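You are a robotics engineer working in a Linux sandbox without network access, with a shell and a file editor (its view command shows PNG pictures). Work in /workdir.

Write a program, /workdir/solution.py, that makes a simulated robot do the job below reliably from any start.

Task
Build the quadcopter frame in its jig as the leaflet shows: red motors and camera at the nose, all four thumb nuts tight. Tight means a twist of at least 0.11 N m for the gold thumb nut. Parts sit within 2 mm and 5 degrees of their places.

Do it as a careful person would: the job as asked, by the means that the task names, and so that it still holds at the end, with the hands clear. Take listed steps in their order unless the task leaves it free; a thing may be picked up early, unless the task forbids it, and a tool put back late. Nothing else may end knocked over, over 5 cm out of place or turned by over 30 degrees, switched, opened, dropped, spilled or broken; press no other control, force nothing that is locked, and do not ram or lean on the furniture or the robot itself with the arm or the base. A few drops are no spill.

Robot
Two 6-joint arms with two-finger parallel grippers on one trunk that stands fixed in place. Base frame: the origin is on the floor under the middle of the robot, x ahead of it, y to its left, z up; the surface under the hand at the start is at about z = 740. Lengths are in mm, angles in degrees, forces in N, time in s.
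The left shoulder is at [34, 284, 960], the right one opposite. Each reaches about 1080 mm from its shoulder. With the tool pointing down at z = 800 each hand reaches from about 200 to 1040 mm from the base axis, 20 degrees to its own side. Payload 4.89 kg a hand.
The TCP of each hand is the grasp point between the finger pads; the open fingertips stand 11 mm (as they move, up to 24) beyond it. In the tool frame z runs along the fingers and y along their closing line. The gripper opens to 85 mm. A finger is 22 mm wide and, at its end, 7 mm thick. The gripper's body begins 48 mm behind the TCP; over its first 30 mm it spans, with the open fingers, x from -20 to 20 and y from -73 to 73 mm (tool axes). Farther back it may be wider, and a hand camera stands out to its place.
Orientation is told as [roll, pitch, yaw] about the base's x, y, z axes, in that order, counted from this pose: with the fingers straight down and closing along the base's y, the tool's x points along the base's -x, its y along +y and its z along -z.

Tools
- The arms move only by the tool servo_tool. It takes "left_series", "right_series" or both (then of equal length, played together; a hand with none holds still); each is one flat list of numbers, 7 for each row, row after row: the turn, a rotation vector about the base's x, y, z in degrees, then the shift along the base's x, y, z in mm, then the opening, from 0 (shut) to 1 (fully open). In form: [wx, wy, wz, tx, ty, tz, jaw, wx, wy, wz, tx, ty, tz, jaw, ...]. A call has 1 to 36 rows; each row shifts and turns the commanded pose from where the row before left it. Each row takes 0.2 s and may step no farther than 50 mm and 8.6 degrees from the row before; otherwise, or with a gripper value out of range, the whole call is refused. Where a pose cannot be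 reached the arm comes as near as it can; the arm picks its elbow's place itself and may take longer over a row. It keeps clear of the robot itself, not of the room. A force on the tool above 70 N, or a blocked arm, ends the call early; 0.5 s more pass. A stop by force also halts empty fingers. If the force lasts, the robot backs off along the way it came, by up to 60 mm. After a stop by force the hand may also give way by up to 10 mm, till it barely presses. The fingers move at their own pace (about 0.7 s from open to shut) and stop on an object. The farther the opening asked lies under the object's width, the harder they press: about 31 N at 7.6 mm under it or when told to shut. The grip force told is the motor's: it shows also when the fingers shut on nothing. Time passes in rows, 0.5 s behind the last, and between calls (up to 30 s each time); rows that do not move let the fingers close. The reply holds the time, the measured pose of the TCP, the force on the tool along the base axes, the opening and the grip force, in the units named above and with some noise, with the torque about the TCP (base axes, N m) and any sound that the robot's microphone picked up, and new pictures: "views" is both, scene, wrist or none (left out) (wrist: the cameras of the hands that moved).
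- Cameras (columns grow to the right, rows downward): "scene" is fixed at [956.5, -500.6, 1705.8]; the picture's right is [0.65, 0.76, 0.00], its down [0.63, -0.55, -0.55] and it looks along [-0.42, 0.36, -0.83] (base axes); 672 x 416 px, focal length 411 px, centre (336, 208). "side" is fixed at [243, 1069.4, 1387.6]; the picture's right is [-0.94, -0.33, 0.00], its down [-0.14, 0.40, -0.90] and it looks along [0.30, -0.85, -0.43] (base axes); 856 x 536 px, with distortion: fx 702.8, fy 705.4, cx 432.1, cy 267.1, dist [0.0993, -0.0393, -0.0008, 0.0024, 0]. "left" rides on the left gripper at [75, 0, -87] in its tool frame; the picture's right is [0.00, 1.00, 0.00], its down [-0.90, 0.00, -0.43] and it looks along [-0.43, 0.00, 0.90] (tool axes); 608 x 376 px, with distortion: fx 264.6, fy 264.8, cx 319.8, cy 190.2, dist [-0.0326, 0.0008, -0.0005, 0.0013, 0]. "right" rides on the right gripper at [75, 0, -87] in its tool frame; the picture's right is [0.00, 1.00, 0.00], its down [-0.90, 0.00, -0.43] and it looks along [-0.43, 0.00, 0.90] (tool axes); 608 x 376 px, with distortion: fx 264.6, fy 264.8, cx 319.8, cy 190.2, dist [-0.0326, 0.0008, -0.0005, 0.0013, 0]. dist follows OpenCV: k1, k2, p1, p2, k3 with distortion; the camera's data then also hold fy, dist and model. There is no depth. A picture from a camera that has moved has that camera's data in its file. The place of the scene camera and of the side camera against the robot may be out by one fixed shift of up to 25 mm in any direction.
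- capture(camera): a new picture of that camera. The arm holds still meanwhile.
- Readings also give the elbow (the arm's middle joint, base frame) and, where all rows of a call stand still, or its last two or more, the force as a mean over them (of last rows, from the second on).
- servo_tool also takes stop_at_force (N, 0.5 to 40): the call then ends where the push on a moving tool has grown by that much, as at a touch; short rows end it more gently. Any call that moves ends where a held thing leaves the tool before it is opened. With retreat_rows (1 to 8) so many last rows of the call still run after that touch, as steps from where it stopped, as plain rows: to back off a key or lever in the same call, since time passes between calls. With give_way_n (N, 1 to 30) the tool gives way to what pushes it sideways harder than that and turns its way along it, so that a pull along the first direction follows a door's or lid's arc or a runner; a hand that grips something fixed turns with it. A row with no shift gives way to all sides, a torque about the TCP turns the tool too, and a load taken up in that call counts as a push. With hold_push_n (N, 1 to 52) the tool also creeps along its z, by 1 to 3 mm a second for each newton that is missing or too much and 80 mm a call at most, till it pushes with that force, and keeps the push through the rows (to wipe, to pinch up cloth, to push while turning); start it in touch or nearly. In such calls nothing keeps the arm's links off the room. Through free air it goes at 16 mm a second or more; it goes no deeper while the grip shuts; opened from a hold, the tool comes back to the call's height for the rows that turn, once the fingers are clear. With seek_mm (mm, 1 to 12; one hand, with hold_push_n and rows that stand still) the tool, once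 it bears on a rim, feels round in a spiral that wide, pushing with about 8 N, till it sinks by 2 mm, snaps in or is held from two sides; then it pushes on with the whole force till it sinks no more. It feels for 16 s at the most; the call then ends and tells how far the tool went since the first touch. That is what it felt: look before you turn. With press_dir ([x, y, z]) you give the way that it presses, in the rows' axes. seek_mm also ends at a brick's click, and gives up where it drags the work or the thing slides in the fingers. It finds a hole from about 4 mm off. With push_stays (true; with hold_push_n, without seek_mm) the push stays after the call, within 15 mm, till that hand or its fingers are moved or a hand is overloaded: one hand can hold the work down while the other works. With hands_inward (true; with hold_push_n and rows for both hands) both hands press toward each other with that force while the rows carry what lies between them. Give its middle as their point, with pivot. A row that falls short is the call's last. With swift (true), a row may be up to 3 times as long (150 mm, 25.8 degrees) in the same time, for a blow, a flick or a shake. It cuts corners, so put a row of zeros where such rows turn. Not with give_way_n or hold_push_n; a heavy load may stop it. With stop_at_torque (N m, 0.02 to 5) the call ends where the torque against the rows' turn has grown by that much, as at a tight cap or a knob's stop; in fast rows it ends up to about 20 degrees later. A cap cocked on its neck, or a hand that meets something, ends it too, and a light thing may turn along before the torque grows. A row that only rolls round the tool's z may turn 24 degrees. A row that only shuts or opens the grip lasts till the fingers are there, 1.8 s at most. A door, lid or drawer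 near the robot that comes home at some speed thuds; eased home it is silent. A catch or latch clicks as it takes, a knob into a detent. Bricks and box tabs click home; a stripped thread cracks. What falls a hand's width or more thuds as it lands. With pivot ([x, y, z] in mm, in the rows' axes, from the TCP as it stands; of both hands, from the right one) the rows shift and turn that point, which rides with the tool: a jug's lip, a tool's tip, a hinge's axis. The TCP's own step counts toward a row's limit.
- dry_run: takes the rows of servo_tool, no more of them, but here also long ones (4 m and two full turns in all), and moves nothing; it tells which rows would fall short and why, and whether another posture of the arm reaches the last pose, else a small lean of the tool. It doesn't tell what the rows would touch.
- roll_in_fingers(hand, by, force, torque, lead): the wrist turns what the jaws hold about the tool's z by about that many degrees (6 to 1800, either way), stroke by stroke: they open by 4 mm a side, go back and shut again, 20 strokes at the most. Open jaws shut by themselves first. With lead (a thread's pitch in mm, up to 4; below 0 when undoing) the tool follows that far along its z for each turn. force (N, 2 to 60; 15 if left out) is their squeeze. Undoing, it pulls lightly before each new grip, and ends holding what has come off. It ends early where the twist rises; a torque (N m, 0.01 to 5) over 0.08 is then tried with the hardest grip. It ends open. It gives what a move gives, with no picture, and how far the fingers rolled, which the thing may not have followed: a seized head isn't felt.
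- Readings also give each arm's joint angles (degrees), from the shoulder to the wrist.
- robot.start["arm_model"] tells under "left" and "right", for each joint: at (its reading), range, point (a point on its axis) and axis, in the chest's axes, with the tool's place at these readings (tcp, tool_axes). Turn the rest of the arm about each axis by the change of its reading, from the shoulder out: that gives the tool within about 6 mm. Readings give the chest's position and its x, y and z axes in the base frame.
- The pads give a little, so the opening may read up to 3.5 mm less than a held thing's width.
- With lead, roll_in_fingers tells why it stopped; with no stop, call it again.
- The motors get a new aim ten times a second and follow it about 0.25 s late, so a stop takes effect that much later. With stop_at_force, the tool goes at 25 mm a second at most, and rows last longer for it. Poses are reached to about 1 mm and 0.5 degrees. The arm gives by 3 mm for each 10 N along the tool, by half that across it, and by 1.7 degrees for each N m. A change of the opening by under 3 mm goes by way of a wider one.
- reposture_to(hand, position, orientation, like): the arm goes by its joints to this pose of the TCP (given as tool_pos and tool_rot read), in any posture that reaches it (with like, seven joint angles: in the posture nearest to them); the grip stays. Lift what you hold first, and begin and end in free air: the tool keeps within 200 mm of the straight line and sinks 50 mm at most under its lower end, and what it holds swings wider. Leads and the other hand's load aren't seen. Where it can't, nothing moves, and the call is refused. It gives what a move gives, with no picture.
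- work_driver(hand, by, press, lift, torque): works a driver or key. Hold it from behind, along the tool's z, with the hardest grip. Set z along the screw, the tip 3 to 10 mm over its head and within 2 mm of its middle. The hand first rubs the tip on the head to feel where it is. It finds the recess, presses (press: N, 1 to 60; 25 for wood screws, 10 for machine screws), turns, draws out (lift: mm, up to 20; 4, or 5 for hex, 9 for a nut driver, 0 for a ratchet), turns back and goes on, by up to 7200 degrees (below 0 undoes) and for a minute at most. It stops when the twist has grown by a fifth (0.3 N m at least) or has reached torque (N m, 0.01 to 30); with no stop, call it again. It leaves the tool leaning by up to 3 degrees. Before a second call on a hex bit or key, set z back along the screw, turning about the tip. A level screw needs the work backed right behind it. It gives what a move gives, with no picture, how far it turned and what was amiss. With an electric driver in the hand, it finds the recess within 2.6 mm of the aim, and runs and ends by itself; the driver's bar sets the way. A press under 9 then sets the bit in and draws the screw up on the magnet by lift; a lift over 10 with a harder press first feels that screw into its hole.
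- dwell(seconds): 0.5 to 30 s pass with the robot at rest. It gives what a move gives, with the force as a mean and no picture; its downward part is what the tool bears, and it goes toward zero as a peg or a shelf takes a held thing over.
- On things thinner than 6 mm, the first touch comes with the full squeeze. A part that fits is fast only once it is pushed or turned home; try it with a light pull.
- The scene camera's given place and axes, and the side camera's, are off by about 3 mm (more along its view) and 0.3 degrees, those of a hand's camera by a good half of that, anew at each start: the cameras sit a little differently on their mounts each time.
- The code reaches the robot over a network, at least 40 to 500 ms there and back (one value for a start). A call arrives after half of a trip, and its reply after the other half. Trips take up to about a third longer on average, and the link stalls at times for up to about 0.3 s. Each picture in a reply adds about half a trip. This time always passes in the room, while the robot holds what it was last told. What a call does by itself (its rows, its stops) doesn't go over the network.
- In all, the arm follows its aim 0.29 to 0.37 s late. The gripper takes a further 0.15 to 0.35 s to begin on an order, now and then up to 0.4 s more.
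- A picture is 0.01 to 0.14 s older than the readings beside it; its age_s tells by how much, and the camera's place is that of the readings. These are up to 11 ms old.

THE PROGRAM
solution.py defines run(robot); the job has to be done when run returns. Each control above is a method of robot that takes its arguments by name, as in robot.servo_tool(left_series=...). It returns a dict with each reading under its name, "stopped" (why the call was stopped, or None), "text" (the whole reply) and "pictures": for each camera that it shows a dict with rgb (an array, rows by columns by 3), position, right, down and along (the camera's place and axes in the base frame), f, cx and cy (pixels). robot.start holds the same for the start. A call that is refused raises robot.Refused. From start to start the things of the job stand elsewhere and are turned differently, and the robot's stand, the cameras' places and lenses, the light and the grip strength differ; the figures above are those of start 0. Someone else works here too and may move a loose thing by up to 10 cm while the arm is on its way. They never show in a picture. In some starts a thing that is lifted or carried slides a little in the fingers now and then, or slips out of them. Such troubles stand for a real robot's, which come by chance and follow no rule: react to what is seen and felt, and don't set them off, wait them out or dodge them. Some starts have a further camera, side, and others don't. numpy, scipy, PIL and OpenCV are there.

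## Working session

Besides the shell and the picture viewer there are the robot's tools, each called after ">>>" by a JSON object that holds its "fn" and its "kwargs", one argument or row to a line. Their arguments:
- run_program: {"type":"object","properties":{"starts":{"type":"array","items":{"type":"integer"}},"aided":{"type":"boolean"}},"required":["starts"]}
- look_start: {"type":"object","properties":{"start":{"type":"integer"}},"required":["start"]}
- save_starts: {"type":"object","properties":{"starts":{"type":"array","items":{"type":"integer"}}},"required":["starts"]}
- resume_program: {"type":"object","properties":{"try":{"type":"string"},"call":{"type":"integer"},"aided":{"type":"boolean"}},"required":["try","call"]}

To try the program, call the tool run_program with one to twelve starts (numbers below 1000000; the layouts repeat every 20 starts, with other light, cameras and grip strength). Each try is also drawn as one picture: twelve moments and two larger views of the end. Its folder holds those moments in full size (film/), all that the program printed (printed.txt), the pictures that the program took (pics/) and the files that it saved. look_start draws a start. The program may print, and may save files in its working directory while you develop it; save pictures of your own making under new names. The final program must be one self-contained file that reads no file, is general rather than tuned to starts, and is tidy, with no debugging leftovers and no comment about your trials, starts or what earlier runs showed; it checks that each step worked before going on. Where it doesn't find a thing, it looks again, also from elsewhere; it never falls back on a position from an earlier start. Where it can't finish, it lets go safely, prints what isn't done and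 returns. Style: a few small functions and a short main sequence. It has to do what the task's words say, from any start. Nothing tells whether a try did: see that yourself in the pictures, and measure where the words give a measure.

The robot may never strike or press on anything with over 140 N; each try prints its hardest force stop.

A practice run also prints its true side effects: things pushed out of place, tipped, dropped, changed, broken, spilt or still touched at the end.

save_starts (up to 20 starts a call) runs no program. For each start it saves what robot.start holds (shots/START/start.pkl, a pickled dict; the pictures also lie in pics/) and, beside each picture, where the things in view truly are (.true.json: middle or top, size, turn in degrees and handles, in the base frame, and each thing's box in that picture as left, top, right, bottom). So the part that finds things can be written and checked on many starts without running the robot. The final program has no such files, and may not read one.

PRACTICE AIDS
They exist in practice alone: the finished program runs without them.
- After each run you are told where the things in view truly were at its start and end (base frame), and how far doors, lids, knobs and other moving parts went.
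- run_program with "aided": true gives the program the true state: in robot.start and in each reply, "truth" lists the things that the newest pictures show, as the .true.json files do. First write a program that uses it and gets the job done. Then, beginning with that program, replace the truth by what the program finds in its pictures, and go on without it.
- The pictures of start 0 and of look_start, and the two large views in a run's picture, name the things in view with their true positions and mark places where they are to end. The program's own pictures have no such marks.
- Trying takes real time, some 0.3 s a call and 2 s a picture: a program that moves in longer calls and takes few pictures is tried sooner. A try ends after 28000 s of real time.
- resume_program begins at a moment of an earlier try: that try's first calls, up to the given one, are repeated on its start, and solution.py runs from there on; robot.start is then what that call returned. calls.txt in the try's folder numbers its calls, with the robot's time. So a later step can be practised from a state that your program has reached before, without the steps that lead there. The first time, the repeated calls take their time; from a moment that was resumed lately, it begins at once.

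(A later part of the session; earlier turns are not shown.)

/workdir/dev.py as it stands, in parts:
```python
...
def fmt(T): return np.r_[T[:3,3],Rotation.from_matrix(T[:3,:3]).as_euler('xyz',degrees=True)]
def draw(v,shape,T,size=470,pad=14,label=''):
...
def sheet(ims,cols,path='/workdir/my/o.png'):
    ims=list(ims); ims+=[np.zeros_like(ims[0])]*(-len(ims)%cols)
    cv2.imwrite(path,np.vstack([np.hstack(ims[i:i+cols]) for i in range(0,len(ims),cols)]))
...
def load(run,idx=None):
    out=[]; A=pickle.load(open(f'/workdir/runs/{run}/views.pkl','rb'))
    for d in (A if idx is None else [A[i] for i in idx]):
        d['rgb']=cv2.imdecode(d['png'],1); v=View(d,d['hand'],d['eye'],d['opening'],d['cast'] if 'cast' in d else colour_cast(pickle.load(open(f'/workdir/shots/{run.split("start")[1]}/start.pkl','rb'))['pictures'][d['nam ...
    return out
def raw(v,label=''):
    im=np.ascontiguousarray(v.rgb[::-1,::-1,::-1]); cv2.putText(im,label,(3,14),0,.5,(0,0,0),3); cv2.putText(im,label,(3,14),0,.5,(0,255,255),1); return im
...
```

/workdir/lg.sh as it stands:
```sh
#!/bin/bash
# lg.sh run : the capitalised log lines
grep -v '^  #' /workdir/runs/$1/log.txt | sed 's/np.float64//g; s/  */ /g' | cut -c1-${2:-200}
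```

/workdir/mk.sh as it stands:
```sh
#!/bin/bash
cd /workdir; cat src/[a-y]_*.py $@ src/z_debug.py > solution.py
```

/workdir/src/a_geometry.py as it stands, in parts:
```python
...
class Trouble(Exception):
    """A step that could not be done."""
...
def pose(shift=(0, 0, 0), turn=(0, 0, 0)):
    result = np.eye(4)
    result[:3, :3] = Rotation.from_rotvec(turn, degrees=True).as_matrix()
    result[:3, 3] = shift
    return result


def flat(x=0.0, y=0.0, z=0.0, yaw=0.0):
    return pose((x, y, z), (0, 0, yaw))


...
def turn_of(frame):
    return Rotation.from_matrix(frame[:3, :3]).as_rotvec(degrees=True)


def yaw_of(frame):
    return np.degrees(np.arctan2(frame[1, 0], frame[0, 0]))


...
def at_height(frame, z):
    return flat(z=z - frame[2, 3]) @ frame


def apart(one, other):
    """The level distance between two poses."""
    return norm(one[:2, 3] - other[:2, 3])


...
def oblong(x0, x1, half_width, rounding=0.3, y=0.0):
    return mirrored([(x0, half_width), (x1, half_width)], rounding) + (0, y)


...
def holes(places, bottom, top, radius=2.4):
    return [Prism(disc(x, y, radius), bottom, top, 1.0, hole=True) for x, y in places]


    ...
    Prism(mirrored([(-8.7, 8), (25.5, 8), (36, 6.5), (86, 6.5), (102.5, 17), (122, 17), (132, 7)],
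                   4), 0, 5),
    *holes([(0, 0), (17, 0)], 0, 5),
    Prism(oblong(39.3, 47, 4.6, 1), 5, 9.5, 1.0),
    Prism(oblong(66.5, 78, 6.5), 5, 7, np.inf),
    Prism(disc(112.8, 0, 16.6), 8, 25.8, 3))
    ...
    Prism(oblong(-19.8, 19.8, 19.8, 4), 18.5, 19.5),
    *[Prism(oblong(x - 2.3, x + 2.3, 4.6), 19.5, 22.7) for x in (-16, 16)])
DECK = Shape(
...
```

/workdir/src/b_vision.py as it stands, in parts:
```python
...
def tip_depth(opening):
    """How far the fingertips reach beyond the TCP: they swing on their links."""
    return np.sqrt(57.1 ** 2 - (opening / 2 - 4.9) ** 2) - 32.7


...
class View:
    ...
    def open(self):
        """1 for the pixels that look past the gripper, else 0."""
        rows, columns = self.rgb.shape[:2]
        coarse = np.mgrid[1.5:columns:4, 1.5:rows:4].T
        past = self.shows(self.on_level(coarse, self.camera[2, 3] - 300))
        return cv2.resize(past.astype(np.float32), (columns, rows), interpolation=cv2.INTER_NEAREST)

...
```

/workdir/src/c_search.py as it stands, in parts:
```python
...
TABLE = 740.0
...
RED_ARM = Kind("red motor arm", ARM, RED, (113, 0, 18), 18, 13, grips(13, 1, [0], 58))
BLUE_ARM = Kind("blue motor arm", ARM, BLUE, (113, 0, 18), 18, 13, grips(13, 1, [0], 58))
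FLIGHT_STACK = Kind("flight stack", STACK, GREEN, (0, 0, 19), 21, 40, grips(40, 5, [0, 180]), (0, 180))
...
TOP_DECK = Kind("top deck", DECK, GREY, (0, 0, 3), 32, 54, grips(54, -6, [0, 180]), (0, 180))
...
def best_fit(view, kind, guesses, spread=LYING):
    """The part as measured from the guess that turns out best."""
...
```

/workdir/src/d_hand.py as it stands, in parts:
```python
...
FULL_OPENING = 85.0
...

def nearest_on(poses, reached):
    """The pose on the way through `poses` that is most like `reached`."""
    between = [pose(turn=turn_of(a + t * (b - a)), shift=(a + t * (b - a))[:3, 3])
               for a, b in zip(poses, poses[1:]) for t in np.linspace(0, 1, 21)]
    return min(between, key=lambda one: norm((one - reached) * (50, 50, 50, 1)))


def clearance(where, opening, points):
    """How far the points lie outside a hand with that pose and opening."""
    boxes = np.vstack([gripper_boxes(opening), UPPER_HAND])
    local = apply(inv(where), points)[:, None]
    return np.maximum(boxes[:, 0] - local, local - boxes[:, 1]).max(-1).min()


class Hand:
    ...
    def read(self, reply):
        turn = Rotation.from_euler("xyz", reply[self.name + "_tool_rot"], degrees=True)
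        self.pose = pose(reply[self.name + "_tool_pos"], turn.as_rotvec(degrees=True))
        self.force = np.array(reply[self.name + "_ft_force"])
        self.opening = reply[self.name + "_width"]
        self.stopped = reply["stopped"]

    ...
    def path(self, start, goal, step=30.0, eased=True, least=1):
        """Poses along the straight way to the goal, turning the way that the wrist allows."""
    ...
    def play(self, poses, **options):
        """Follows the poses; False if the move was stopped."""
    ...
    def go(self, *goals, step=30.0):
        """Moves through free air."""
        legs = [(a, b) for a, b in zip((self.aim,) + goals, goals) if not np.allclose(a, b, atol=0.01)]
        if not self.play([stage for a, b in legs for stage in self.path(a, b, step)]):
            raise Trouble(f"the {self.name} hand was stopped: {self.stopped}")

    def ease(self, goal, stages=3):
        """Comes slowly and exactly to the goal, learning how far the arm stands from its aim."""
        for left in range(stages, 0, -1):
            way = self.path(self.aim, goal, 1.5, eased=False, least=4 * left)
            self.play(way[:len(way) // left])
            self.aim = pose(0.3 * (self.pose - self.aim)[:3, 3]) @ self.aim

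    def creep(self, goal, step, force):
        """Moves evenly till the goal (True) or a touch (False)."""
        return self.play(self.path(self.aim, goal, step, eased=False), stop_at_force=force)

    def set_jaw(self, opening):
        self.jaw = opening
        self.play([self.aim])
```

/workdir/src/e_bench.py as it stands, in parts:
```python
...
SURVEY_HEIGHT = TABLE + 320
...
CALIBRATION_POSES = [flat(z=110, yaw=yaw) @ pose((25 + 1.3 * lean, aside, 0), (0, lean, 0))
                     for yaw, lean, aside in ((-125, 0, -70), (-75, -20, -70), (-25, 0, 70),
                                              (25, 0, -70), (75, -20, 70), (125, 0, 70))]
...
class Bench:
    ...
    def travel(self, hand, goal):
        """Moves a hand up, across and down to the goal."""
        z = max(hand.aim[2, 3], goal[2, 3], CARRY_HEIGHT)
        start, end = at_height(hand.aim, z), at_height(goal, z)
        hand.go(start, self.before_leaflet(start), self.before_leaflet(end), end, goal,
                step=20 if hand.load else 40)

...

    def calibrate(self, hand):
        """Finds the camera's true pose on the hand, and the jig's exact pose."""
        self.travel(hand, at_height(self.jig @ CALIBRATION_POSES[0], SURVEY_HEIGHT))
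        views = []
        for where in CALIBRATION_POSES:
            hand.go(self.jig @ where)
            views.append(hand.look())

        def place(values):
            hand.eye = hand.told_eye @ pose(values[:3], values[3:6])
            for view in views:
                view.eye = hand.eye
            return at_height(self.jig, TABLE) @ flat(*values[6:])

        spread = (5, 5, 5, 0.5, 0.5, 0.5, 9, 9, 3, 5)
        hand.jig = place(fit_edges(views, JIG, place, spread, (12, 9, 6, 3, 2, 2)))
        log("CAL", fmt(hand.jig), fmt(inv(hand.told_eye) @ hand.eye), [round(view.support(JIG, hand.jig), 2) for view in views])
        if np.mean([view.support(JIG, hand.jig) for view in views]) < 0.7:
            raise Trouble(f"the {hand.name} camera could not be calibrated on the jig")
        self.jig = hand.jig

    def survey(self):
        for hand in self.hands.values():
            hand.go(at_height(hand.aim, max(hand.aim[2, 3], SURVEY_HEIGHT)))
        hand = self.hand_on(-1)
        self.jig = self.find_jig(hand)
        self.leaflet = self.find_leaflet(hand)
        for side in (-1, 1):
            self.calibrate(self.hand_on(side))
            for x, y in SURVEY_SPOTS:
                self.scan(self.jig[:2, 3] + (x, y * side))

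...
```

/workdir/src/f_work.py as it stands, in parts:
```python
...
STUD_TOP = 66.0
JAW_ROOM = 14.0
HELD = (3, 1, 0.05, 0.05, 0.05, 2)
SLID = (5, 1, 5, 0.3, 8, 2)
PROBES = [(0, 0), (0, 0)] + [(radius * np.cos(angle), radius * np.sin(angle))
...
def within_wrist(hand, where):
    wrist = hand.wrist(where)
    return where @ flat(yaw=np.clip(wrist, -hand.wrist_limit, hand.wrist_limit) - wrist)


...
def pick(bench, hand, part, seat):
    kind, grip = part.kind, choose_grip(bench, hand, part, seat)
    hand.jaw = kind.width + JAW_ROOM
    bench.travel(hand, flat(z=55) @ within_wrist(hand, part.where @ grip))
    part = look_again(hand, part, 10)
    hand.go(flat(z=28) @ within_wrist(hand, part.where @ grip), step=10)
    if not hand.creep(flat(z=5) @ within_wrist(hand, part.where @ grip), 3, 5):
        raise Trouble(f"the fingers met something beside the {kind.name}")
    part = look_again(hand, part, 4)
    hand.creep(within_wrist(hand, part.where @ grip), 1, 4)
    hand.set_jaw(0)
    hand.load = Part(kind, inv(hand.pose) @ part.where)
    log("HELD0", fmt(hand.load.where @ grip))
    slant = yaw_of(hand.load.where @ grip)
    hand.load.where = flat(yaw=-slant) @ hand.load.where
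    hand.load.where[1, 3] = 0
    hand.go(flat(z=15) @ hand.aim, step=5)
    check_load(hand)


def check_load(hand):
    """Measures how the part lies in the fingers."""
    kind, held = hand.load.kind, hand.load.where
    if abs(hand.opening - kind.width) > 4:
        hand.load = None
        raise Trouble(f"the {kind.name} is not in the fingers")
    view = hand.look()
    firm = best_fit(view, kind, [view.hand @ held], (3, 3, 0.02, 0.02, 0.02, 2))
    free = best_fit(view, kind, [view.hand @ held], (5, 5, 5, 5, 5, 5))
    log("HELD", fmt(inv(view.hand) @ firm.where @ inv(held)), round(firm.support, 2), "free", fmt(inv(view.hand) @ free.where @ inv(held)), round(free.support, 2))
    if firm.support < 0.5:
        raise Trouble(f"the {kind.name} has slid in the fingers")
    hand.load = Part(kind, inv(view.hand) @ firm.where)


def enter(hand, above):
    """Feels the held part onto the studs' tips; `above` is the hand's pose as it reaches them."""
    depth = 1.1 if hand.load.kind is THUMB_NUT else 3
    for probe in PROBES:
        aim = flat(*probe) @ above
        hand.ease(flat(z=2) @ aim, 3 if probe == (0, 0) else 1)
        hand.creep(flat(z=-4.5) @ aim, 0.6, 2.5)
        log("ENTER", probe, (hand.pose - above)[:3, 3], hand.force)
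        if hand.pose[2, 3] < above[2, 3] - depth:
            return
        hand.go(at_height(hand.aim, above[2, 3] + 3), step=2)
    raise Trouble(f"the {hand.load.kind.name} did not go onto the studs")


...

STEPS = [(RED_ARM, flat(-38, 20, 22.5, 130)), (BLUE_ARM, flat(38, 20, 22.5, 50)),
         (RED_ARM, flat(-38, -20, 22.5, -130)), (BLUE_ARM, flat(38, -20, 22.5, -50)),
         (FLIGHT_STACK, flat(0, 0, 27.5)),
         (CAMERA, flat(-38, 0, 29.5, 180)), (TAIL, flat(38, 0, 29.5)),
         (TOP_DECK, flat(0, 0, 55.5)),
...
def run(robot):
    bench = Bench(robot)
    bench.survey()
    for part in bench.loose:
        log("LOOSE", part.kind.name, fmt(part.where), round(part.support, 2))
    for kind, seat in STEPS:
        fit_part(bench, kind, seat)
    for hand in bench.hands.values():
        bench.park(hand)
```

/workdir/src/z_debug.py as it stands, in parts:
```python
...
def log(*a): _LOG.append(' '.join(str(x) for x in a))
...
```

>>> {"fn": "run_program", "kwargs": {
  "starts": [0],
  "aided": true
}}

```text
start 0: the program ran to its end; ended at 338 s after 168 calls; force stops 0; side effects: air stack is still touched; picture: runs/009_start0/film.png
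truly, at the start (base frame, mm): red motor arm middle [569.0, 144.0, 760.0], turned -2.0 degrees; red motor arm middle [532.0, -301.0, 760.0], turned 0.0 degrees; blue motor arm middle [613.0, -240.0, 760.0], turned 6.0 degrees; blue motor arm middle [507.0, 217.0, 760.0], turned -3.0 degrees; flight stack plate middle [612.0, 338.0, 751.0], turned 62.0 degrees; green camera mount middle [800.0, 232.0, 753.0], turned -68.0 degrees; orange tail mount middle [589.0, -558.0, 753.0], turned -50.0 degrees; top deck middle [489.0, -404.0, 756.0], turned -128.0 degrees; gold thumb nut middle [833.0, 315.0, 746.0], turned -117.0 degrees; gold thumb nut middle [652.0, 217.0, 746.0], turned -56.0 degrees; gold thumb nut middle [666.0, -454.0, 746.0], turned 130.0 degrees; gold thumb nut middle [657.0, -547.0, 746.0], turned 166.0 degrees; plate rest middle [489.0, -404.0, 747.0], turned -128.0 degrees; bottom plate middle [578.0, -60.0, 783.0], turned -90.0 degrees
truly, at the end (base frame, mm): red motor arm middle [501.0, 8.0, 783.0], turned 130.0 degrees; red motor arm middle [501.0, -129.0, 783.0], turned -128.0 degrees; blue motor arm middle [656.0, -128.0, 783.0], turned -50.0 degrees; blue motor arm middle [656.0, 7.0, 783.0], turned 50.0 degrees; flight stack plate middle [578.0, -61.0, 781.0], turned 89.0 degrees; green camera mount middle [800.0, 232.0, 753.0], turned -68.0 degrees; orange tail mount middle [589.0, -558.0, 753.0], turned -50.0 degrees; top deck middle [489.0, -404.0, 756.0], turned -128.0 degrees; gold thumb nut middle [833.0, 315.0, 746.0], turned -117.0 degrees; gold thumb nut middle [652.0, 217.0, 746.0], turned -56.0 degrees; gold thumb nut middle [666.0, -454.0, 746.0], turned 130.0 degrees; gold thumb nut middle [657.0, -547.0, 746.0], turned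 166.0 degrees; bottom plate middle [578.0, -60.0, 783.0], turned -91.0 degrees; plate rest middle [489.0, -404.0, 747.0], turned -128.0 degrees; leaflet middle [918.0, -128.0, 873.0], turned -102.0 degrees
Trying again: the flight stack did not slide down to its seat.
Traceback (most recent call last):
  File "solution.py", line 1017, in run
    try: _run(_Spy(robot))
         ~~~~^^^^^^^^^^^^^
  File "solution.py", line 982, in run
    fit_part(bench, kind, seat)
    ~~~~~~~~^^^^^^^^^^^^^^^^^^^
  File "solution.py", line 955, in fit_part
    install(bench, hand, seat)
    ~~~~~~~^^^^^^^^^^^^^^^^^^^
  File "solution.py", line 938, in install
    slide_home(hand, flat(*(hand.aim - goal)[:2, 3]) @ goal)
    ~~~~~~~~~~^^^^^^^^^^^^^^^^^^^^^^^^^^^^^^^^^^^^^^^^^^^^^^
  File "solution.py", line 908, in slide_home
    raise Trouble(f"the {hand.load.kind.name} did not slide down to its seat")
<run_path>.Trouble: the flight stack did not slide down to its seat
```

```bash
cd /workdir && ./lg.sh $(ls -t runs | head -1)
```

```text
CAL [577.81 -59.95 739.35 0. 0. -0.08] [-0.01 -0.78 -0.95 -0.26 0.03 -0.07] [(0.95), (0.94), (0.95), (0.95), (0.94), (0.94)]
CAL [577.75 -59.95 740.06 0. 0. -0.05] [-0.24 -1.92 -1.84 -0.21 -0.03 -0.02] [(0.94), (0.93), (0.97), (0.97), (0.94), (0.94)]
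LOOSE red motor arm [ 470.16 -299.87 739.35 0. 0. -0.56] 0.99
LOOSE thumb nut [ 665.5 -454.22 739.35 -0. -0. -0. ] 1.0
LOOSE tail mount [ 579.68 -565.15 739.35 0. -0. 39.44] 0.98
LOOSE top deck [ 489.3 -403.51 753.35 -0. 0. 141.64] 1.0
LOOSE thumb nut [ 657.2 -546.76 739.35 -0. -0. 0. ] 1.0
LOOSE red motor arm [506.81 146.55 740.06 0. 0. -2.47] 0.96
LOOSE blue motor arm [445.67 220.6 740.06 0. 0. -3.3 ] 0.91
LOOSE blue motor arm [ 550.69 -246.43 740.06 0. 0. 6.16] 0.98
LOOSE flight stack [611.98 338.24 740.06 0. -0. 152.04] 1.0
LOOSE thumb nut [651.77 216.82 740.06 -0. -0. 0. ] 1.0
LOOSE thumb nut [832.28 315.42 740.06 0. -0. 0. ] 1.0
LOOSE camera mount [ 809.99 235.96 740.06 -0. 0. -157.67] 0.99
GRIP red motor arm [506.81 146.55 740.06 0. 0. -2.47] [58. 0. 25.38 0. 0. 0. ] room 9.829734205822696
SEEN [-0.22 -0.4 0. 0. -0. 0.25] 0.93
SEEN [ 0.1 0.19 -0. -0. 0. 0. ] 0.94
HELD0 [-0.15 -0.41 -0.96 0.1 -0. 0.28]
HELD [ 0.29 0.19 0. 0. 0. -0.16] 0.84 free [ 1.65 0.48 -2.2 -0.76 3.83 -0.18] 0.88
HELD [-0.21 0.14 -0. 0. 0. 0.23] 0.86 free [ 0.31 -0.26 -1. 1.01 1.06 0.22] 0.83
ENTER (0, 0) [ 1.19 -0.48 -4.6 ] [0.2 0.6 0. ]
HOME [ 0.79 -0.68 0.3 ] [ 0.1 -0.2 0.1]
PLACED red motor arm [ 0.93 0.06 0. 0. -0. -0.18] 0.75 free [ 0.97 0.08 -2.13 0.35 -1.81 -0.15] 0.77
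GRIP blue motor arm [445.67 220.6 740.06 0. 0. -3.3 ] [58. 0. 25.38 0. 0. 0. ] room 60.875792193984466
SEEN [-0.46 0.03 0. 0. -0. 0.05] 0.9
SEEN [-0.26 -0.28 -0. 0. 0. 0.03] 0.91
HELD0 [-2.27 0.18 -0.46 0. -0. 0.27]
HELD [0.37 0.12 0. 0. 0. 0.16] 0.91 free [ 1.46 0.23 -1.65 -0.23 3.12 0.18] 0.94
HELD [-0.16 0.08 -0. 0. 0. -0.06] 0.84 free [ 0.88 0.11 -1.78 -0. 0.91 -0.01] 0.79
ENTER (0, 0) [ 0.84 -0.35 -4.6 ] [-0.7 1.2 -0.2]
HOME [ 0.64 -0.25 0.6 ] [-0.2 -1.2 0.4]
PLACED blue motor arm [ 0.02 -0.54 0. -0. -0. -0.1 ] 0.84 free [ 0.08 -0.58 -1.08 -0.64 -1.15 -0.07] 0.83
GRIP red motor arm [ 470.16 -299.87 739.35 0. 0. -0.56] [58. 0. 25.38 0. 0. 0. ] room 15.212849891832377
SEEN [-0.53 0.02 0. 0. -0. -0.05] 0.89
SEEN [ 0.51 -0.33 0. -0. 0. -0.03] 0.92
HELD0 [-1.49 3.16 -1.88 -0.1 -0. -0.14]
HELD [-0.32 0.09 -0. -0. -0. -0.47] 0.9 free [ 0.81 0.59 -1.66 -1.27 2.85 -0.47] 0.88
HELD [-0.3 -0.13 -0. -0. 0. -0.09] 0.84 free [ 0.94 0.17 -2. -0.79 0.95 -0.12] 0.85
ENTER (0, 0) [ 1.73 -1.3 -3.81] [-1. -0.3 -1.2]
HOME [ 1.69 -2.26 0.69] [-0.7 1.9 0.9]
PLACED red motor arm [ 1.55 2.38 -0. 0. 0. 0.69] 0.82 free [ 1.52 2.4 -1.48 0.35 -1.14 0.69] 0.81
GRIP blue motor arm [ 550.69 -246.43 740.06 0. 0. 6.16] [58. 0. 25.38 0. 0. 0. ] room 11.100348222679429
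SEEN [ 0.45 -0.87 0. 0. -0. 0.2 ] 0.91
SEEN [-0.23 0.11 -0. 0. 0. -0.02] 0.9
HELD0 [-1.22 1.29 0.03 -0.3 -0.1 0.05]
HELD [ 0.61 0.14 -0. -0. 0. 0.22] 0.89 free [ 1.74 -0.39 -2.4 1.49 3. 0.24] 0.87
HELD [-0.23 -0.04 -0. 0. -0. -0.15] 0.82 free [ 0.38 0.49 -1.56 -1.39 1.14 -0.14] 0.78
ENTER (0, 0) [ 0.63 -0.31 -0.3 ] [-0.3 -0.1 0.4]
ENTER (0, 0) [ 0.73 0.49 -4.4 ] [-1.2 1.4 -0.2]
HOME [ 0.93 -0.21 1.1 ] [0.2 0.1 0.8]
PLACED blue motor arm [ 0.39 0.66 0. 0. -0. -0.14] 0.78 free [ 0.09 0.77 0.56 0.56 -0.68 -0.22] 0.8
GRIP flight stack [611.98 338.24 740.06 0. -0. 152.04] [ 0. 0. 27.37 0. 0. 180. ] room 59.766483540390254
SEEN [-0.08 0.17 -0. -0. -0. 0.05] 0.85
SEEN [ 0.16 0.07 0. -0. -0. -0.11] 0.81
HELD0 [ 0.24 -1.49 -1.38 0.2 -0.09 -0.02]
HELD [ 0.29 0.62 0. -0. -0. 0.87] 0.86 free [ 0.99 0.22 -1.08 -0.18 2.95 -0.08] 0.92
HELD [-0.03 -0.08 -0. 0. 0. -0.28] 0.91 free [ 0.86 -0.39 -1.42 -0.07 2.72 -0.86] 0.95
ENTER (0, 0) [ 1.06 0.99 -4.2 ] [ 0.2 -0.7 -1. ]
HOME [ 0.86 1.19 10.8 ] [ 1. -1.3 -0.8]
HOME [1.01 1.51 1.7 ] [-0.4 -0.6 0.1]
HOME [1.21 0.46 1.6 ] [ 1.4 -0.5 0.6]
HOME [0.96 1.59 1.7 ] [-1.9 -0.6 -0.3]
HOME [1.33 0.84 1.7 ] [-0.3 0. -0.2]
HOME [1.31 1.14 1.6 ] [-0.6 -0.5 0.6]
TROUBLE the flight stack did not slide down to its seat
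Traceback (most recent call last):
 File "solution.py", line 1017, in run
 try: _run(_Spy(robot))
 ~~~~^^^^^^^^^^^^^
 File "solution.py", line 982, in run
 fit_part(bench, kind, seat)
 ~~~~~~~~^^^^^^^^^^^^^^^^^^^
 File "solution.py", line 955, in fit_part
 install(bench, hand, seat)
 ~~~~~~~^^^^^^^^^^^^^^^^^^^
 File "solution.py", line 938, in install
 slide_home(hand, flat(*(hand.aim - goal)[:2, 3]) @ goal)
 ~~~~~~~~~~^^^^^^^^^^^^^^^^^^^^^^^^^^^^^^^^^^^^^^^^^^^^^^
 File "solution.py", line 908, in slide_home
 raise Trouble(f"the {hand.load.kind.name} did not slide down to its seat")
<run_path>.Trouble: the flight stack did not slide down to its seat

cpu 14.469022735
```

```bash
cd /workdir && cat > lc.sh <<'EOF'
#!/bin/bash
# lc.sh run from to : the calls
awk -v a=$2 -v b=$3 '/^  #/{n=substr($1,2)+0} n>=a&&n<=b' /workdir/runs/$1/log.txt | sed "s/np.float64//g; s/  */ /g; s/'stop_at_force': //; s/, / /g; s/ servo//" | cut -c1-${4:-190}
EOF
chmod +x lc.sh; grep -n 'GRIP' runs/009_start0/log.txt | cut -c1-30; wc -l src/*; ./lc.sh 009_start0 88 112; ./lc.sh 009_start0 125 134;  ./lc.sh 009_start0 153 160; python - <<'EOF'
from dev import *
V=load('009_start0'); print([(i,v.call) for i,v in enumerate(V)][-20:])
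print([t for t in V[-1].truth if 'stack' in t['name'] or 'arm' in t['name']])
ims=[raw(V[i],str(i)) for i in (-15,-13,-12,-11,-2,-1)]
sheet(ims,3)
EOF
```

```text
63:GRIP red motor arm [506.81 
93:GRIP blue motor arm [445.67
124:GRIP red motor arm [ 470.1
154:GRIP blue motor arm [ 550.
191:GRIP flight stack [611.98 
  197 src/a_geometry.py
  168 src/b_vision.py
  147 src/c_search.py
  112 src/d_hand.py
  173 src/e_bench.py
  187 src/f_work.py
   37 src/z_debug.py
 1021 total
 #88 175.5 l n6 d[ 0. 0. 12.] j23 -> [655.4 6.2 801.4] [-0.1 0.0 49.7] F [0.5 0.1 -0.3] M [0.0 -0.02 0.03] w 23.1 0.1 
 #89 177.1 l n4 d[ 0. 0. 45.] j23 -> [655.2 6.4 844.4] [-0.1 0.0 49.7] F [0.3 -0.1 0.2] M [0.03 0.04 0.0] w 23.1 0.1 
 #90 view 30
PLACED blue motor arm [ 0.02 -0.54 0. -0. -0. -0.1 ] 0.84 free [ 0.08 -0.58 -1.08 -0.64 -1.15 -0.07] 0.83
 #91 183.1 l n24 d[-254.56 464.15 213.98] j23 -> [401.1 472.2 1061.2] [-0.2 0.1 0.0] F [0.7 -0.1 0.5] M [0.01 0.0 0.01] w 23.1 0.1 
GRIP red motor arm [ 470.16 -299.87 739.35 0. 0. -0.56] [58. 0. 25.38 0. 0. 0. ] room 15.212849891832377
 #92 187.3 r n17 d[ 128.15 169.57 -240.27] j27 -> [532.6 -301.2 821.5] [0.2 0.1 -0.4] F [-0.1 1.1 0.5] M [-0.02 0.02 0.0] w 26.7 0.1 
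 #93 view 31
SEEN [-0.53 0.02 0. 0. -0. -0.05] 0.89
 #94 189.4 r n5 d[ -0.53 -0.03 -27. ] j27 -> [530.4 -302.8 793.7] [0.2 0.1 -0.4] F [0.1 -0.1 -0.2] M [-0.01 0.0 0.0] w 26.7 0.1 
 #95 191.9 r n8 d[ 0. 0. -23.] j27 {5} -> [530.5 -303.5 771.3] [0.2 0.1 -0.4] F [-0.5 0.5 -0.3] M [0.0 0.02 0.01] w 26.7 0.1 
 #96 view 32
SEEN [ 0.51 -0.33 0. -0. 0. -0.03] 0.92
 #97 194.2 r n6 d[ 0.51 -0.37 -5. ] j27 {4} -> [529.6 -303.9 766.6] [0.2 0.0 -0.5] F [-0.1 0.3 0.2] M [-0.01 0.01 -0.01] w 26.7 0.1 
 #98 195.7 r n1 d[0. 0. 0.] j0 -> [529.6 -304.0 766.6] [0.1 0.0 -0.5] F [-0.2 0.4 -0.9] M [-0.03 0.01 -0.03] w 13.3 30.9 
HELD0 [-1.49 3.16 -1.88 -0.1 -0. -0.14]
 #99 197.7 r n6 d[ 0. 0. 15.] j0 -> [530.4 -303.8 780.6] [0.2 0.1 -0.4] F [-0.6 0.5 -0.3] M [-0.01 0.02 0.01] w 13.3 31.0 
 #100 view 33
HELD [-0.32 0.09 -0. -0. -0. -0.47] 0.9 free [ 0.81 0.59 -1.66 -1.27 2.85 -0.47] 0.88
 #101 204.4 r n28 d[-26.98 175.24 64.88] j0 -> [504.0 -129.2 846.3] [0.3 0.1 -129.4] F [-0.8 -0.9 -0.9] M [0.04 0.01 -0.01] w 12.8 31.1 
 #102 view 34
HELD [-0.3 -0.13 -0. -0. 0. -0.09] 0.84 free [ 0.94 0.17 -2. -0.79 0.95 -0.12] 0.85
 #103 206.3 r n4 d[-0.03 -0.1 -3.33] j0 -> [503.5 -128.7 844.0] [0.3 0.1 -129.4] F [0.3 -0.1 -1.8] M [0.0 -0.01 0.02] w 12.8 30.7 
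 #104 208.0 r n4 d[-0.39 0.35 -3.74] j0 -> [502.9 -128.6 839.1] [0.3 0.1 -129.4] F [-0.4 -0.3 -0.3] M [0.03 -0.04 0.0] w 12.8 30.8 
 #105 209.6 r n4 d[-0.82 1.05 -3.97] j0 -> [502.1 -127.1 836.0] [0.3 0.1 -129.4] F [-0.3 0.0 -0.9] M [0.0 0.02 0.02] w 12.8 30.8 
 #106 213.2 r n12 d[-0.31 0.36 -6.92] j0 {2.5} -> [502.8 -127.2 828.8] [0.3 0.1 -129.2] F [-1.0 -0.3 -1.2] M [0.06 -0.01 0.07] w 12.8 30.8 stopped in row 12 (right hand): the force on the to
ENTER (0 0) [ 1.73 -1.3 -3.81] [-1. -0.3 -1.2]
 #107 217.2 r n16 d[ 0. 0. -31.84] j0 {3} -> [503.0 -127.8 797.3] [0.3 0.1 -129.3] F [-0.4 0.9 -0.7] M [0.01 -0.01 0.06] w 12.8 31.1 
 #108 220.2 r n13 d[ 0. 0. -10.] j0 {3} -> [502.8 -128.2 789.8] [0.3 0.0 -129.3] F [-0.7 1.9 0.9] M [-0.02 0.01 0.09] w 12.8 31.0 stopped in row 12 (right hand): the force on the tool change
HOME [ 1.69 -2.26 0.69] [-0.7 1.9 0.9]
 #109 221.6 r n1 d[0. 0. 0.] j23 -> [503.8 -128.7 789.7] [0.3 0.0 -129.3] F [0.0 -0.6 -0.5] M [0.03 0.03 0.0] w 23.3 0.0 
 #110 223.7 r n6 d[ 0. 0. 12.] j23 -> [501.6 -128.2 801.4] [0.3 0.0 -129.3] F [0.1 -0.6 -0.7] M [0.0 -0.01 0.0] w 23.3 0.1 
 #111 225.3 r n4 d[ 0. 0. 45.] j23 -> [500.9 -127.7 847.8] [0.3 0.0 -129.3] F [0.5 0.7 -0.3] M [0.0 0.02 0.02] w 23.3 0.0 
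 #112 view 35
PLACED red motor arm [ 1.55 2.38 -0. 0. 0. 0.69] 0.82 free [ 1.52 2.4 -1.48 0.35 -1.14 0.69] 0.81
GRIP blue motor arm [ 550.69 -246.43 740.06 0. 0. 6.16] [58. 0. 25.38 0. 0. 0. ] room 11.100348222679429
 #125 250.2 r n4 d[-0.22 0.22 -3.17] j0 -> [654.7 -125.3 836.0] [0.6 0.2 -50.0] F [0.1 -0.8 -0.7] M [0.0 0.02 0.0] w 12.7 30.5 
 #126 251.9 r n4 d[-0.55 0.16 -3.21] j0 -> [654.3 -124.8 833.1] [0.6 0.2 -50.0] F [0.5 0.2 -1.2] M [0.0 0.02 -0.03] w 12.7 30.7 
 #127 254.1 r n12 d[-0.28 -0.15 -6.62] j0 {2.5} -> [654.0 -125.6 830.4] [0.7 0.6 -50.2] F [-0.3 -0.1 0.4] M [0.07 0.01 -0.02] w 12.7 30.9 stopped in row 8 (right hand): the force on the tool
ENTER (0 0) [ 0.63 -0.31 -0.3 ] [-0.3 -0.1 0.4]
 #128 255.7 r n4 d[0. 0. 3.28] j0 -> [653.9 -126.0 833.5] [0.3 0.0 -50.1] F [-0.6 -0.3 -0.6] M [-0.01 0.02 0.01] w 12.7 31.3 
 #129 257.3 r n4 d[-0.06 -0.03 -0.33] j0 -> [653.9 -126.1 833.4] [0.3 0.0 -50.1] F [-0.6 0.9 -1.7] M [0.03 -0.02 0.02] w 12.7 30.7 
 #130 259.0 r n4 d[-0.12 0.1 -0.34] j0 -> [653.7 -125.9 832.7] [0.3 0.0 -50.1] F [-0.5 -0.3 -0.8] M [0.02 0.03 -0.02] w 12.7 31.1 
 #131 260.6 r n4 d[-0.19 0.25 -0.24] j0 -> [654.0 -125.6 831.4] [0.3 0.0 -50.1] F [-1.2 -0.3 -0.6] M [0.01 -0.03 0.04] w 12.7 30.5 
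 #132 263.6 r n11 d[-0.19 0.09 -6.11] j0 {2.5} -> [654.1 -124.8 826.3] [0.2 0.2 -50.1] F [-1.2 1.4 -0.2] M [0.08 0.06 0.05] w 12.7 31.0 
ENTER (0 0) [ 0.73 0.49 -4.4 ] [-1.2 1.4 -0.2]
 #133 267.6 r n16 d[ 0. 0. -31.] j0 {3} -> [654.3 -125.7 795.2] [0.3 0.2 -50.1] F [-2.4 1.9 -0.6] M [0.1 0.08 0.02] w 12.7 30.3 
 #134 270.8 r n13 d[ 0. 0. -10.] j0 {3} -> [654.3 -125.5 788.3] [0.3 0.1 -50.1] F [0.2 0.1 0.8] M [0.02 0.04 0.02] w 12.7 31.4 stopped in row 12 (right hand): the force on the tool changed b
HOME [ 0.93 -0.21 1.1 ] [0.2 0.1 0.8]
 #153 309.3 l n4 d[-0.71 -0.21 -3.78] j0 -> [578.2 -59.3 837.7] [-0.4 0.4 -0.7] F [-0.2 0.1 -0.4] M [-0.02 0.01 -0.02] w 39.0 30.7 
 #154 312.5 l n12 d[-0.29 -0.33 -6.77] j0 {2.5} -> [578.3 -59.4 830.6] [-0.4 0.4 -0.7] F [0.2 -0.7 -1.0] M [-0.02 -0.01 0.01] w 39.0 30.4 
ENTER (0 0) [ 1.06 0.99 -4.2 ] [ 0.2 -0.7 -1. ]
 #155 316.1 l n14 d[ 0. 0. -26.] j0 {3} -> [578.1 -59.2 807.1] [-0.4 0.4 -0.7] F [1.0 -1.3 -0.8] M [-0.05 -0.01 0.05] w 39.0 30.2 stopped in row 14 (left hand): the force on the tool changed
HOME [ 0.86 1.19 10.8 ] [ 1. -1.3 -0.8]
 #156 317.7 l n4 d[ 0.25 -0.33 1.51] j0 -> [578.3 -59.3 809.9] [-0.4 0.4 -0.7] F [0.0 0.4 0.0] M [-0.05 0.01 0.01] w 39.0 31.4 
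 #157 319.2 l n3 d[ 0. 0. -4.3] j0 {3} -> [578.7 -59.8 804.6] [-0.3 0.4 -0.7] F [-0.4 0.4 0.0] M [-0.03 0.0 0.01] w 39.0 30.5 
 #158 322.1 l n13 d[ 0. 0. -10.] j0 {3} -> [578.5 -59.2 798.0] [-0.3 0.3 -0.7] F [-0.4 -0.6 0.1] M [0.01 -0.06 0.0] w 39.0 30.6 stopped in row 12 (left hand): the force on the tool changed b
HOME [1.01 1.51 1.7 ] [-0.4 -0.6 0.1]
 #159 323.8 l n4 d[-0.1 -0.15 1.5 ] j0 -> [577.6 -59.9 799.3] [-0.4 0.4 -0.7] F [0.4 0.4 -0.9] M [0.01 -0.05 0.03] w 39.0 30.5 
 #160 325.9 l n7 d[ 0. 0. -5.2] j0 {3} -> [578.6 -60.4 797.9] [-0.2 0.1 -0.7] F [1.4 -0.5 0.6] M [0.03 0.0 -0.04] w 39.0 30.5 stopped in row 7 (left hand): the force on the tool changed by a
HOME [1.21 0.46 1.6 ] [ 1.4 -0.5 0.6]
[(26, 71), (27, 74), (28, 78), (29, 80), (30, 90), (31, 93), (32, 96), (33, 100), (34, 102), (35, 112), (36, 114), (37, 117), (38, 121), (39, 123), (40, 138), (41, 141), (42, 144), (43, 148), (44, 150), (45, 168)]
[{'name': 'red motor arm', 'centre': [501.0, 8.0, 783.0], 'size': [142.0, 34.0, 41.0], 'yaw': 130.0, 'tilt': 0, 'foot_top_z': [763.0, 804.0]}, {'name': 'red motor arm', 'centre': [501.0, -129.0, 783.0], 'size': [142.0, 34.0, 41.0], 'yaw': -128.0, 'tilt': 0, 'foot_top_z': [763.0, 804.0]}, {'name': 'blue motor arm', 'centre': [656.0, -128.0, 783.0], 'size': [142.0, 34.0, 41.0], 'yaw': -50.0, 'tilt': 0, 'foot_top_z': [763.0, 804.0]}, {'name': 'blue motor arm', 'centre': [656.0, 7.0, 783.0], 'size': [142.0, 34.0, 41.0], 'yaw': 50.0, 'tilt': 0, 'foot_top_z': [763.0, 804.0]}, {'name': 'flight stack plate', 'centre': [578.0, -61.0, 781.0], 'size': [54.0, 94.0, 22.0], 'yaw': 89.0, 'tilt': 0, 'foot_top_z': [770.0, 793.0]}]
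```

View /workdir/my/o.png

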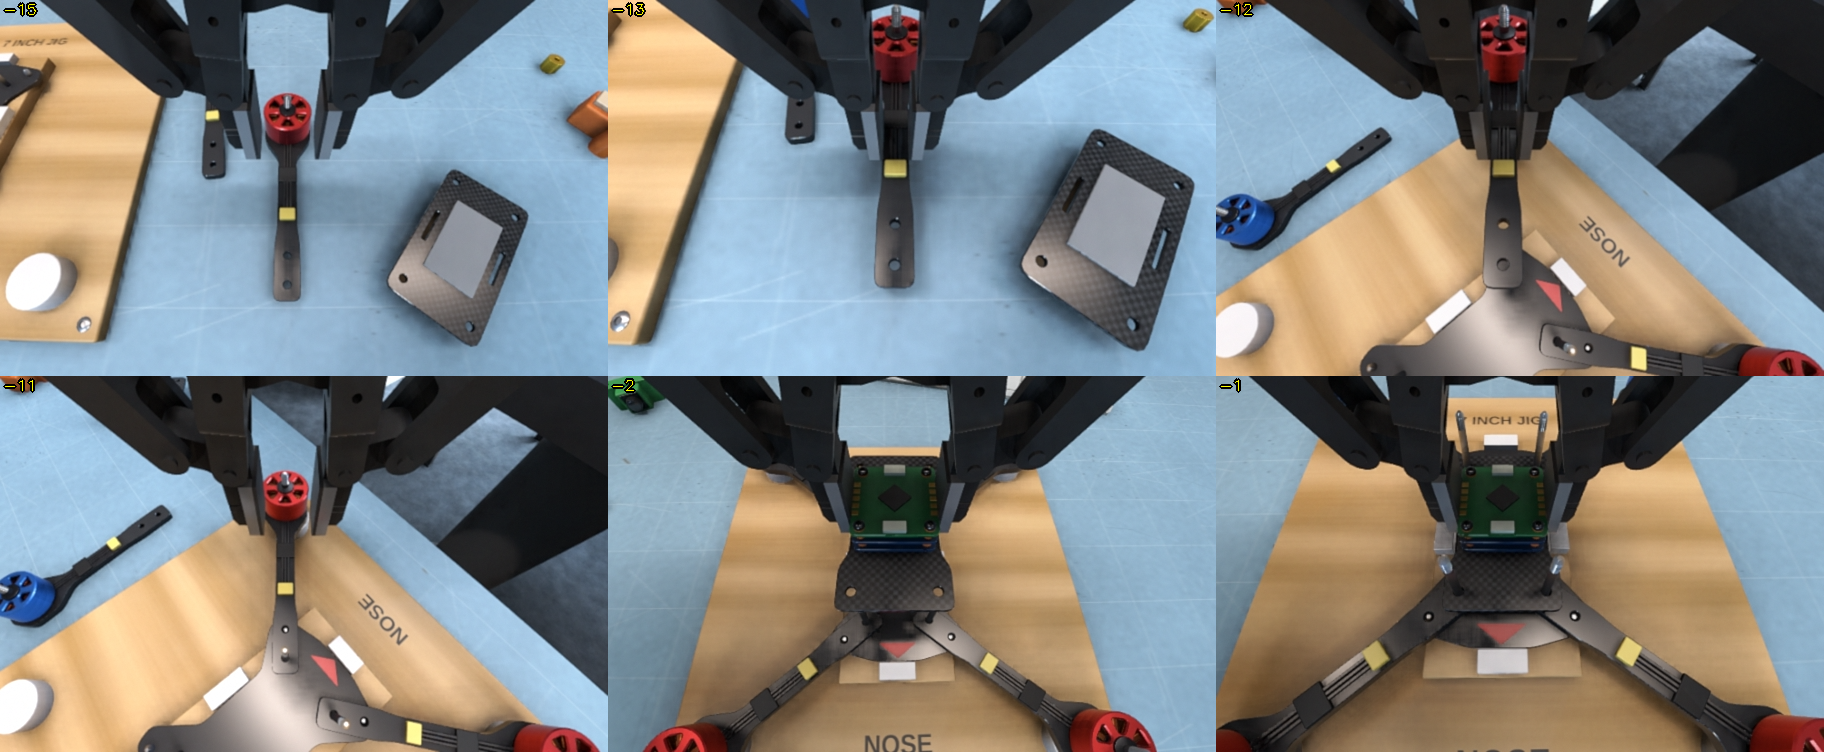

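```bash
cd /workdir && python - <<'EOF'
from dev import *
V=load('009_start0'); ims=[]
for i,k,held in ((43,FLIGHT_STACK,flat(0,0,-28.7)),(44,FLIGHT_STACK,flat(0,0,-28.7)),(28,BLUE_ARM,flat(-60,0,-25.8))):
    v=V[i]; p=best_fit(v,k,[v.hand@held],(3,3,.02,.02,.02,.02)); print(fmt(inv(v.hand)@p.where),p.support)
    v.rgb=(255*(v.rgb/255)**.6).astype(np.uint8); ims.append(draw(v,k.shape,p.where,660))
sheet(ims,3)
EOF
```

```text
[  0.19   0.21 -28.7    0.     0.    -0.  ] 0.8132530120481928
[  0.31   0.22 -28.7   -0.     0.     0.  ] 0.8493975903614458
[-59.9    0.02 -25.8    0.     0.     0.  ] 0.8972602739726028
```

View /workdir/my/o.png

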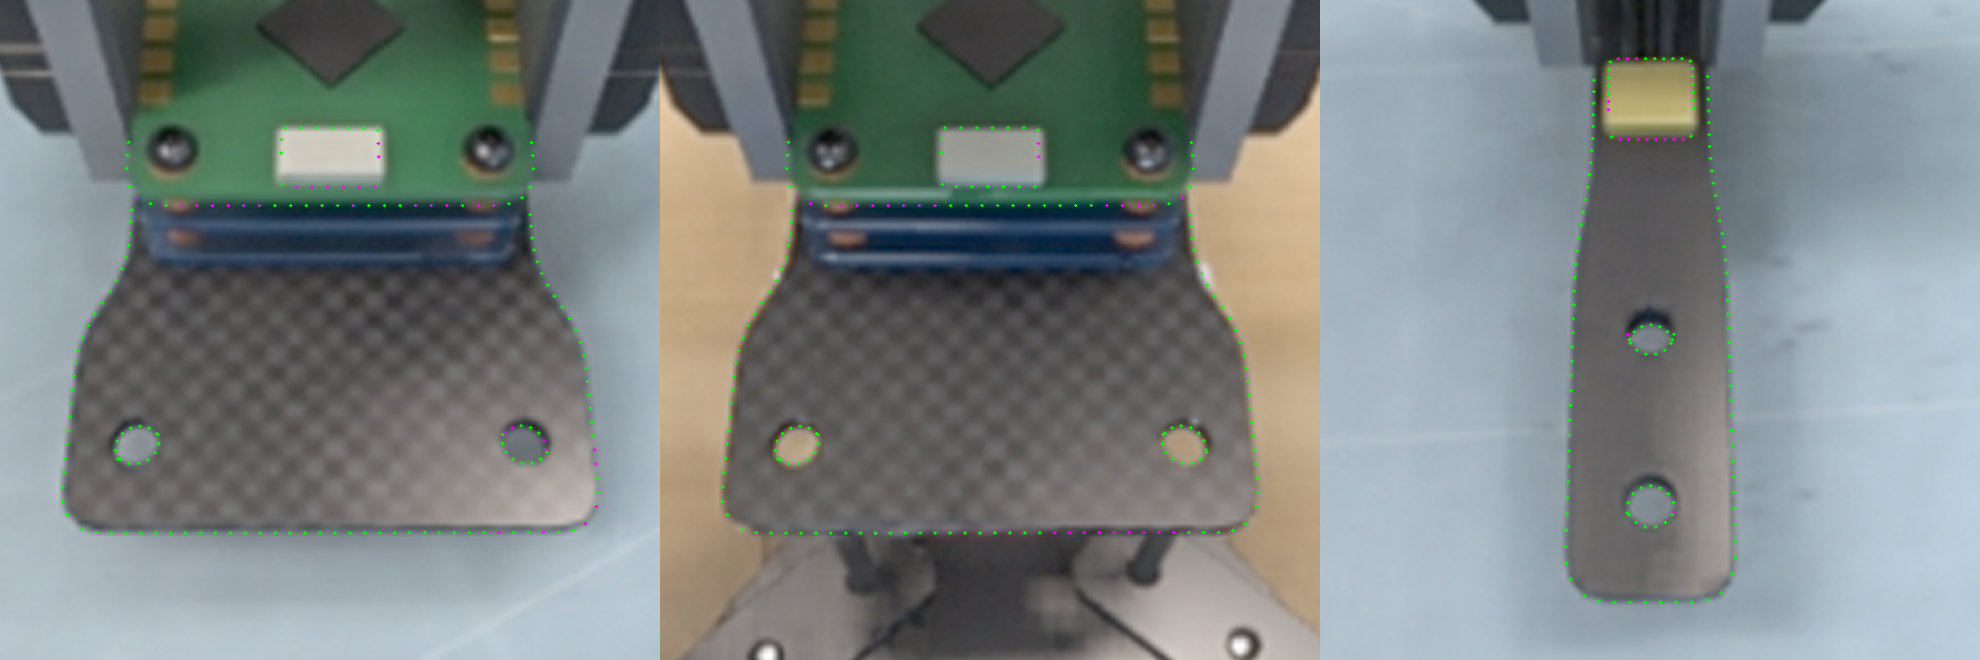

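```bash
cd /workdir && cat > ed.py <<'EOF'
def sub(path,*pairs):
    p='/workdir/src/'+path; s=open(p).read()
    for a,b in zip(pairs[::2],pairs[1::2]):
        assert s.count(a)==1,(path,a,s.count(a))
        s=s.replace(a,b)
    open(p,'w').write(s)
def between(path,a,b,new):
    p='/workdir/src/'+path; s=open(p).read(); i=s.index(a); j=s.index(b,i+1) if b else len(s)
    open(p,'w').write(s[:i]+new+s[j:])
EOF
python - <<'EOF'
from ed import *
sub('a_geometry.py',"4), 0, 5),\n    *holes([(0, 0), (17, 0)], 0, 5),","4), 0, 5.7),\n    *holes([(0, 0), (17, 0)], 0, 5.7),",
 "oblong(39.3, 47, 4.6, 1), 5, 9.5","oblong(39.3, 47, 4.9, 1), 6, 9.5","6.5), 5, 7, np.inf","6.5), 6, 7.5, np.inf","x + 2.3, 4.6)","x + 2.3, 4.9)")
between('d_hand.py','    def ease','    def creep','''    def ease(self, goal):
        """Comes slowly and exactly to the goal, learning how far the arm stands from its aim."""
        for stages_left in (3, 2, 1, 1, 1, 1):
            way = self.path(self.aim, goal, 1.5, eased=False, least=4 * stages_left)
            if not self.play(way[:len(way) // stages_left], stop_at_force=6):
                raise Trouble(f"the {self.name} hand touched something")
            error = norm((self.pose - self.aim)[:2, 3])
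            self.aim = blend(self.aim, self.pose, 0.85 if error > 1.2 else 0.45)
            if stages_left == 1 and error < 0.8:
                break

''')
between('d_hand.py','def nearest_on','def clearance','''def nearest_on(poses, reached):
    """The pose on the way through `poses` that is most like `reached`."""
    between = [blend(a, b, t) for a, b in zip(poses, poses[1:]) for t in np.linspace(0, 1, 21)]
    return min(between, key=lambda one: norm((one - reached) * (50, 50, 50, 1)))


''')
sub('a_geometry.py','def apart(','''def blend(one, other, share):
    """A pose between two that are turned much alike."""
    mixed = one + share * (other - one)
    return pose(mixed[:3, 3], turn_of(mixed))


def apart(''')
sub('e_bench.py',"return at_height(self.jig, TABLE) @ flat(*values[6:])","return self.jig @ flat(values[6], values[7], 0, values[8])",
 "0.5, 9, 9, 3, 5)","0.5, 9, 9, 5)",
 '''    def calibrate(self, hand):
        """Finds the camera's true pose on the hand, and the jig's exact pose."""
        self.travel(hand, at_height(self.jig @ CALIBRATION_POSES[0], SURVEY_HEIGHT))
''','''    def feel_height(self, hand):
        """The table's height, from a light touch on the jig's board."""
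        hand.jaw = 20
        touch = self.jig @ flat(0, 95 * hand.side, 10 + tip_depth(20))
        self.travel(hand, flat(z=22) @ touch)
        if hand.creep(flat(z=-14) @ touch, 1, 4):
            raise Trouble("the jig's board was not felt")
        return hand.pose[2, 3] - tip_depth(hand.opening) - 10

    def calibrate(self, hand):
        """Finds the camera's true pose on the hand, and the jig's exact pose."""
        self.travel(hand, self.jig @ CALIBRATION_POSES[0])
        hand.set_jaw(FULL_OPENING)
''',"        for side in (-1, 1):\n            self.calibrate","        self.jig = at_height(self.jig, self.feel_height(hand))\n        for side in (-1, 1):\n            self.calibrate")
sub('f_work.py',"22.5, 130)","23, 130)","22.5, 50)","23, 50)","22.5, -130)","23, -130)","22.5, -50)","23, -50)","27.5","29","29.5, 180","31, 180","29.5","31","55.5","57","57.5","59",
 "hand.ease(flat(z=2) @ aim, 3 if probe == (0, 0) else 1)","hand.ease(flat(z=2) @ aim)",
 '''    hand.go(flat(z=28) @ within_wrist(hand, part.where @ grip), step=10)
''','''    hand.go(flat(z=36) @ within_wrist(hand, part.where @ grip), step=6)
    hand.ease(flat(z=26) @ within_wrist(hand, part.where @ grip))
''',
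 '''    slant = yaw_of(hand.load.where @ grip)
    hand.load.where = flat(yaw=-slant) @ hand.load.where
''','''    if kind in FLAT_SIDED:
        hand.load.where = flat(yaw=-yaw_of(hand.load.where @ grip)) @ hand.load.where
''',"(3, 3, 0.02, 0.02, 0.02, 2))","(3, 3, 0.02, 0.02, 0.02, 0.05 if kind in FLAT_SIDED else 2))",
 "JAW_ROOM = 14.0\n","JAW_ROOM = 14.0\nFLAT_SIDED = (RED_ARM, BLUE_ARM, FLIGHT_STACK, TOP_DECK)\n",
 '''    for part in bench.loose:
        log("LOOSE", part.kind.name, fmt(part.where), round(part.support, 2))
''','''    log("LOOSE", len(bench.loose), [f"{part.kind.name[:4]} {part.support:.2f}" for part in bench.loose])
''')
EOF
./mk.sh; python -c "import solution"
```

```text
(no output)
```

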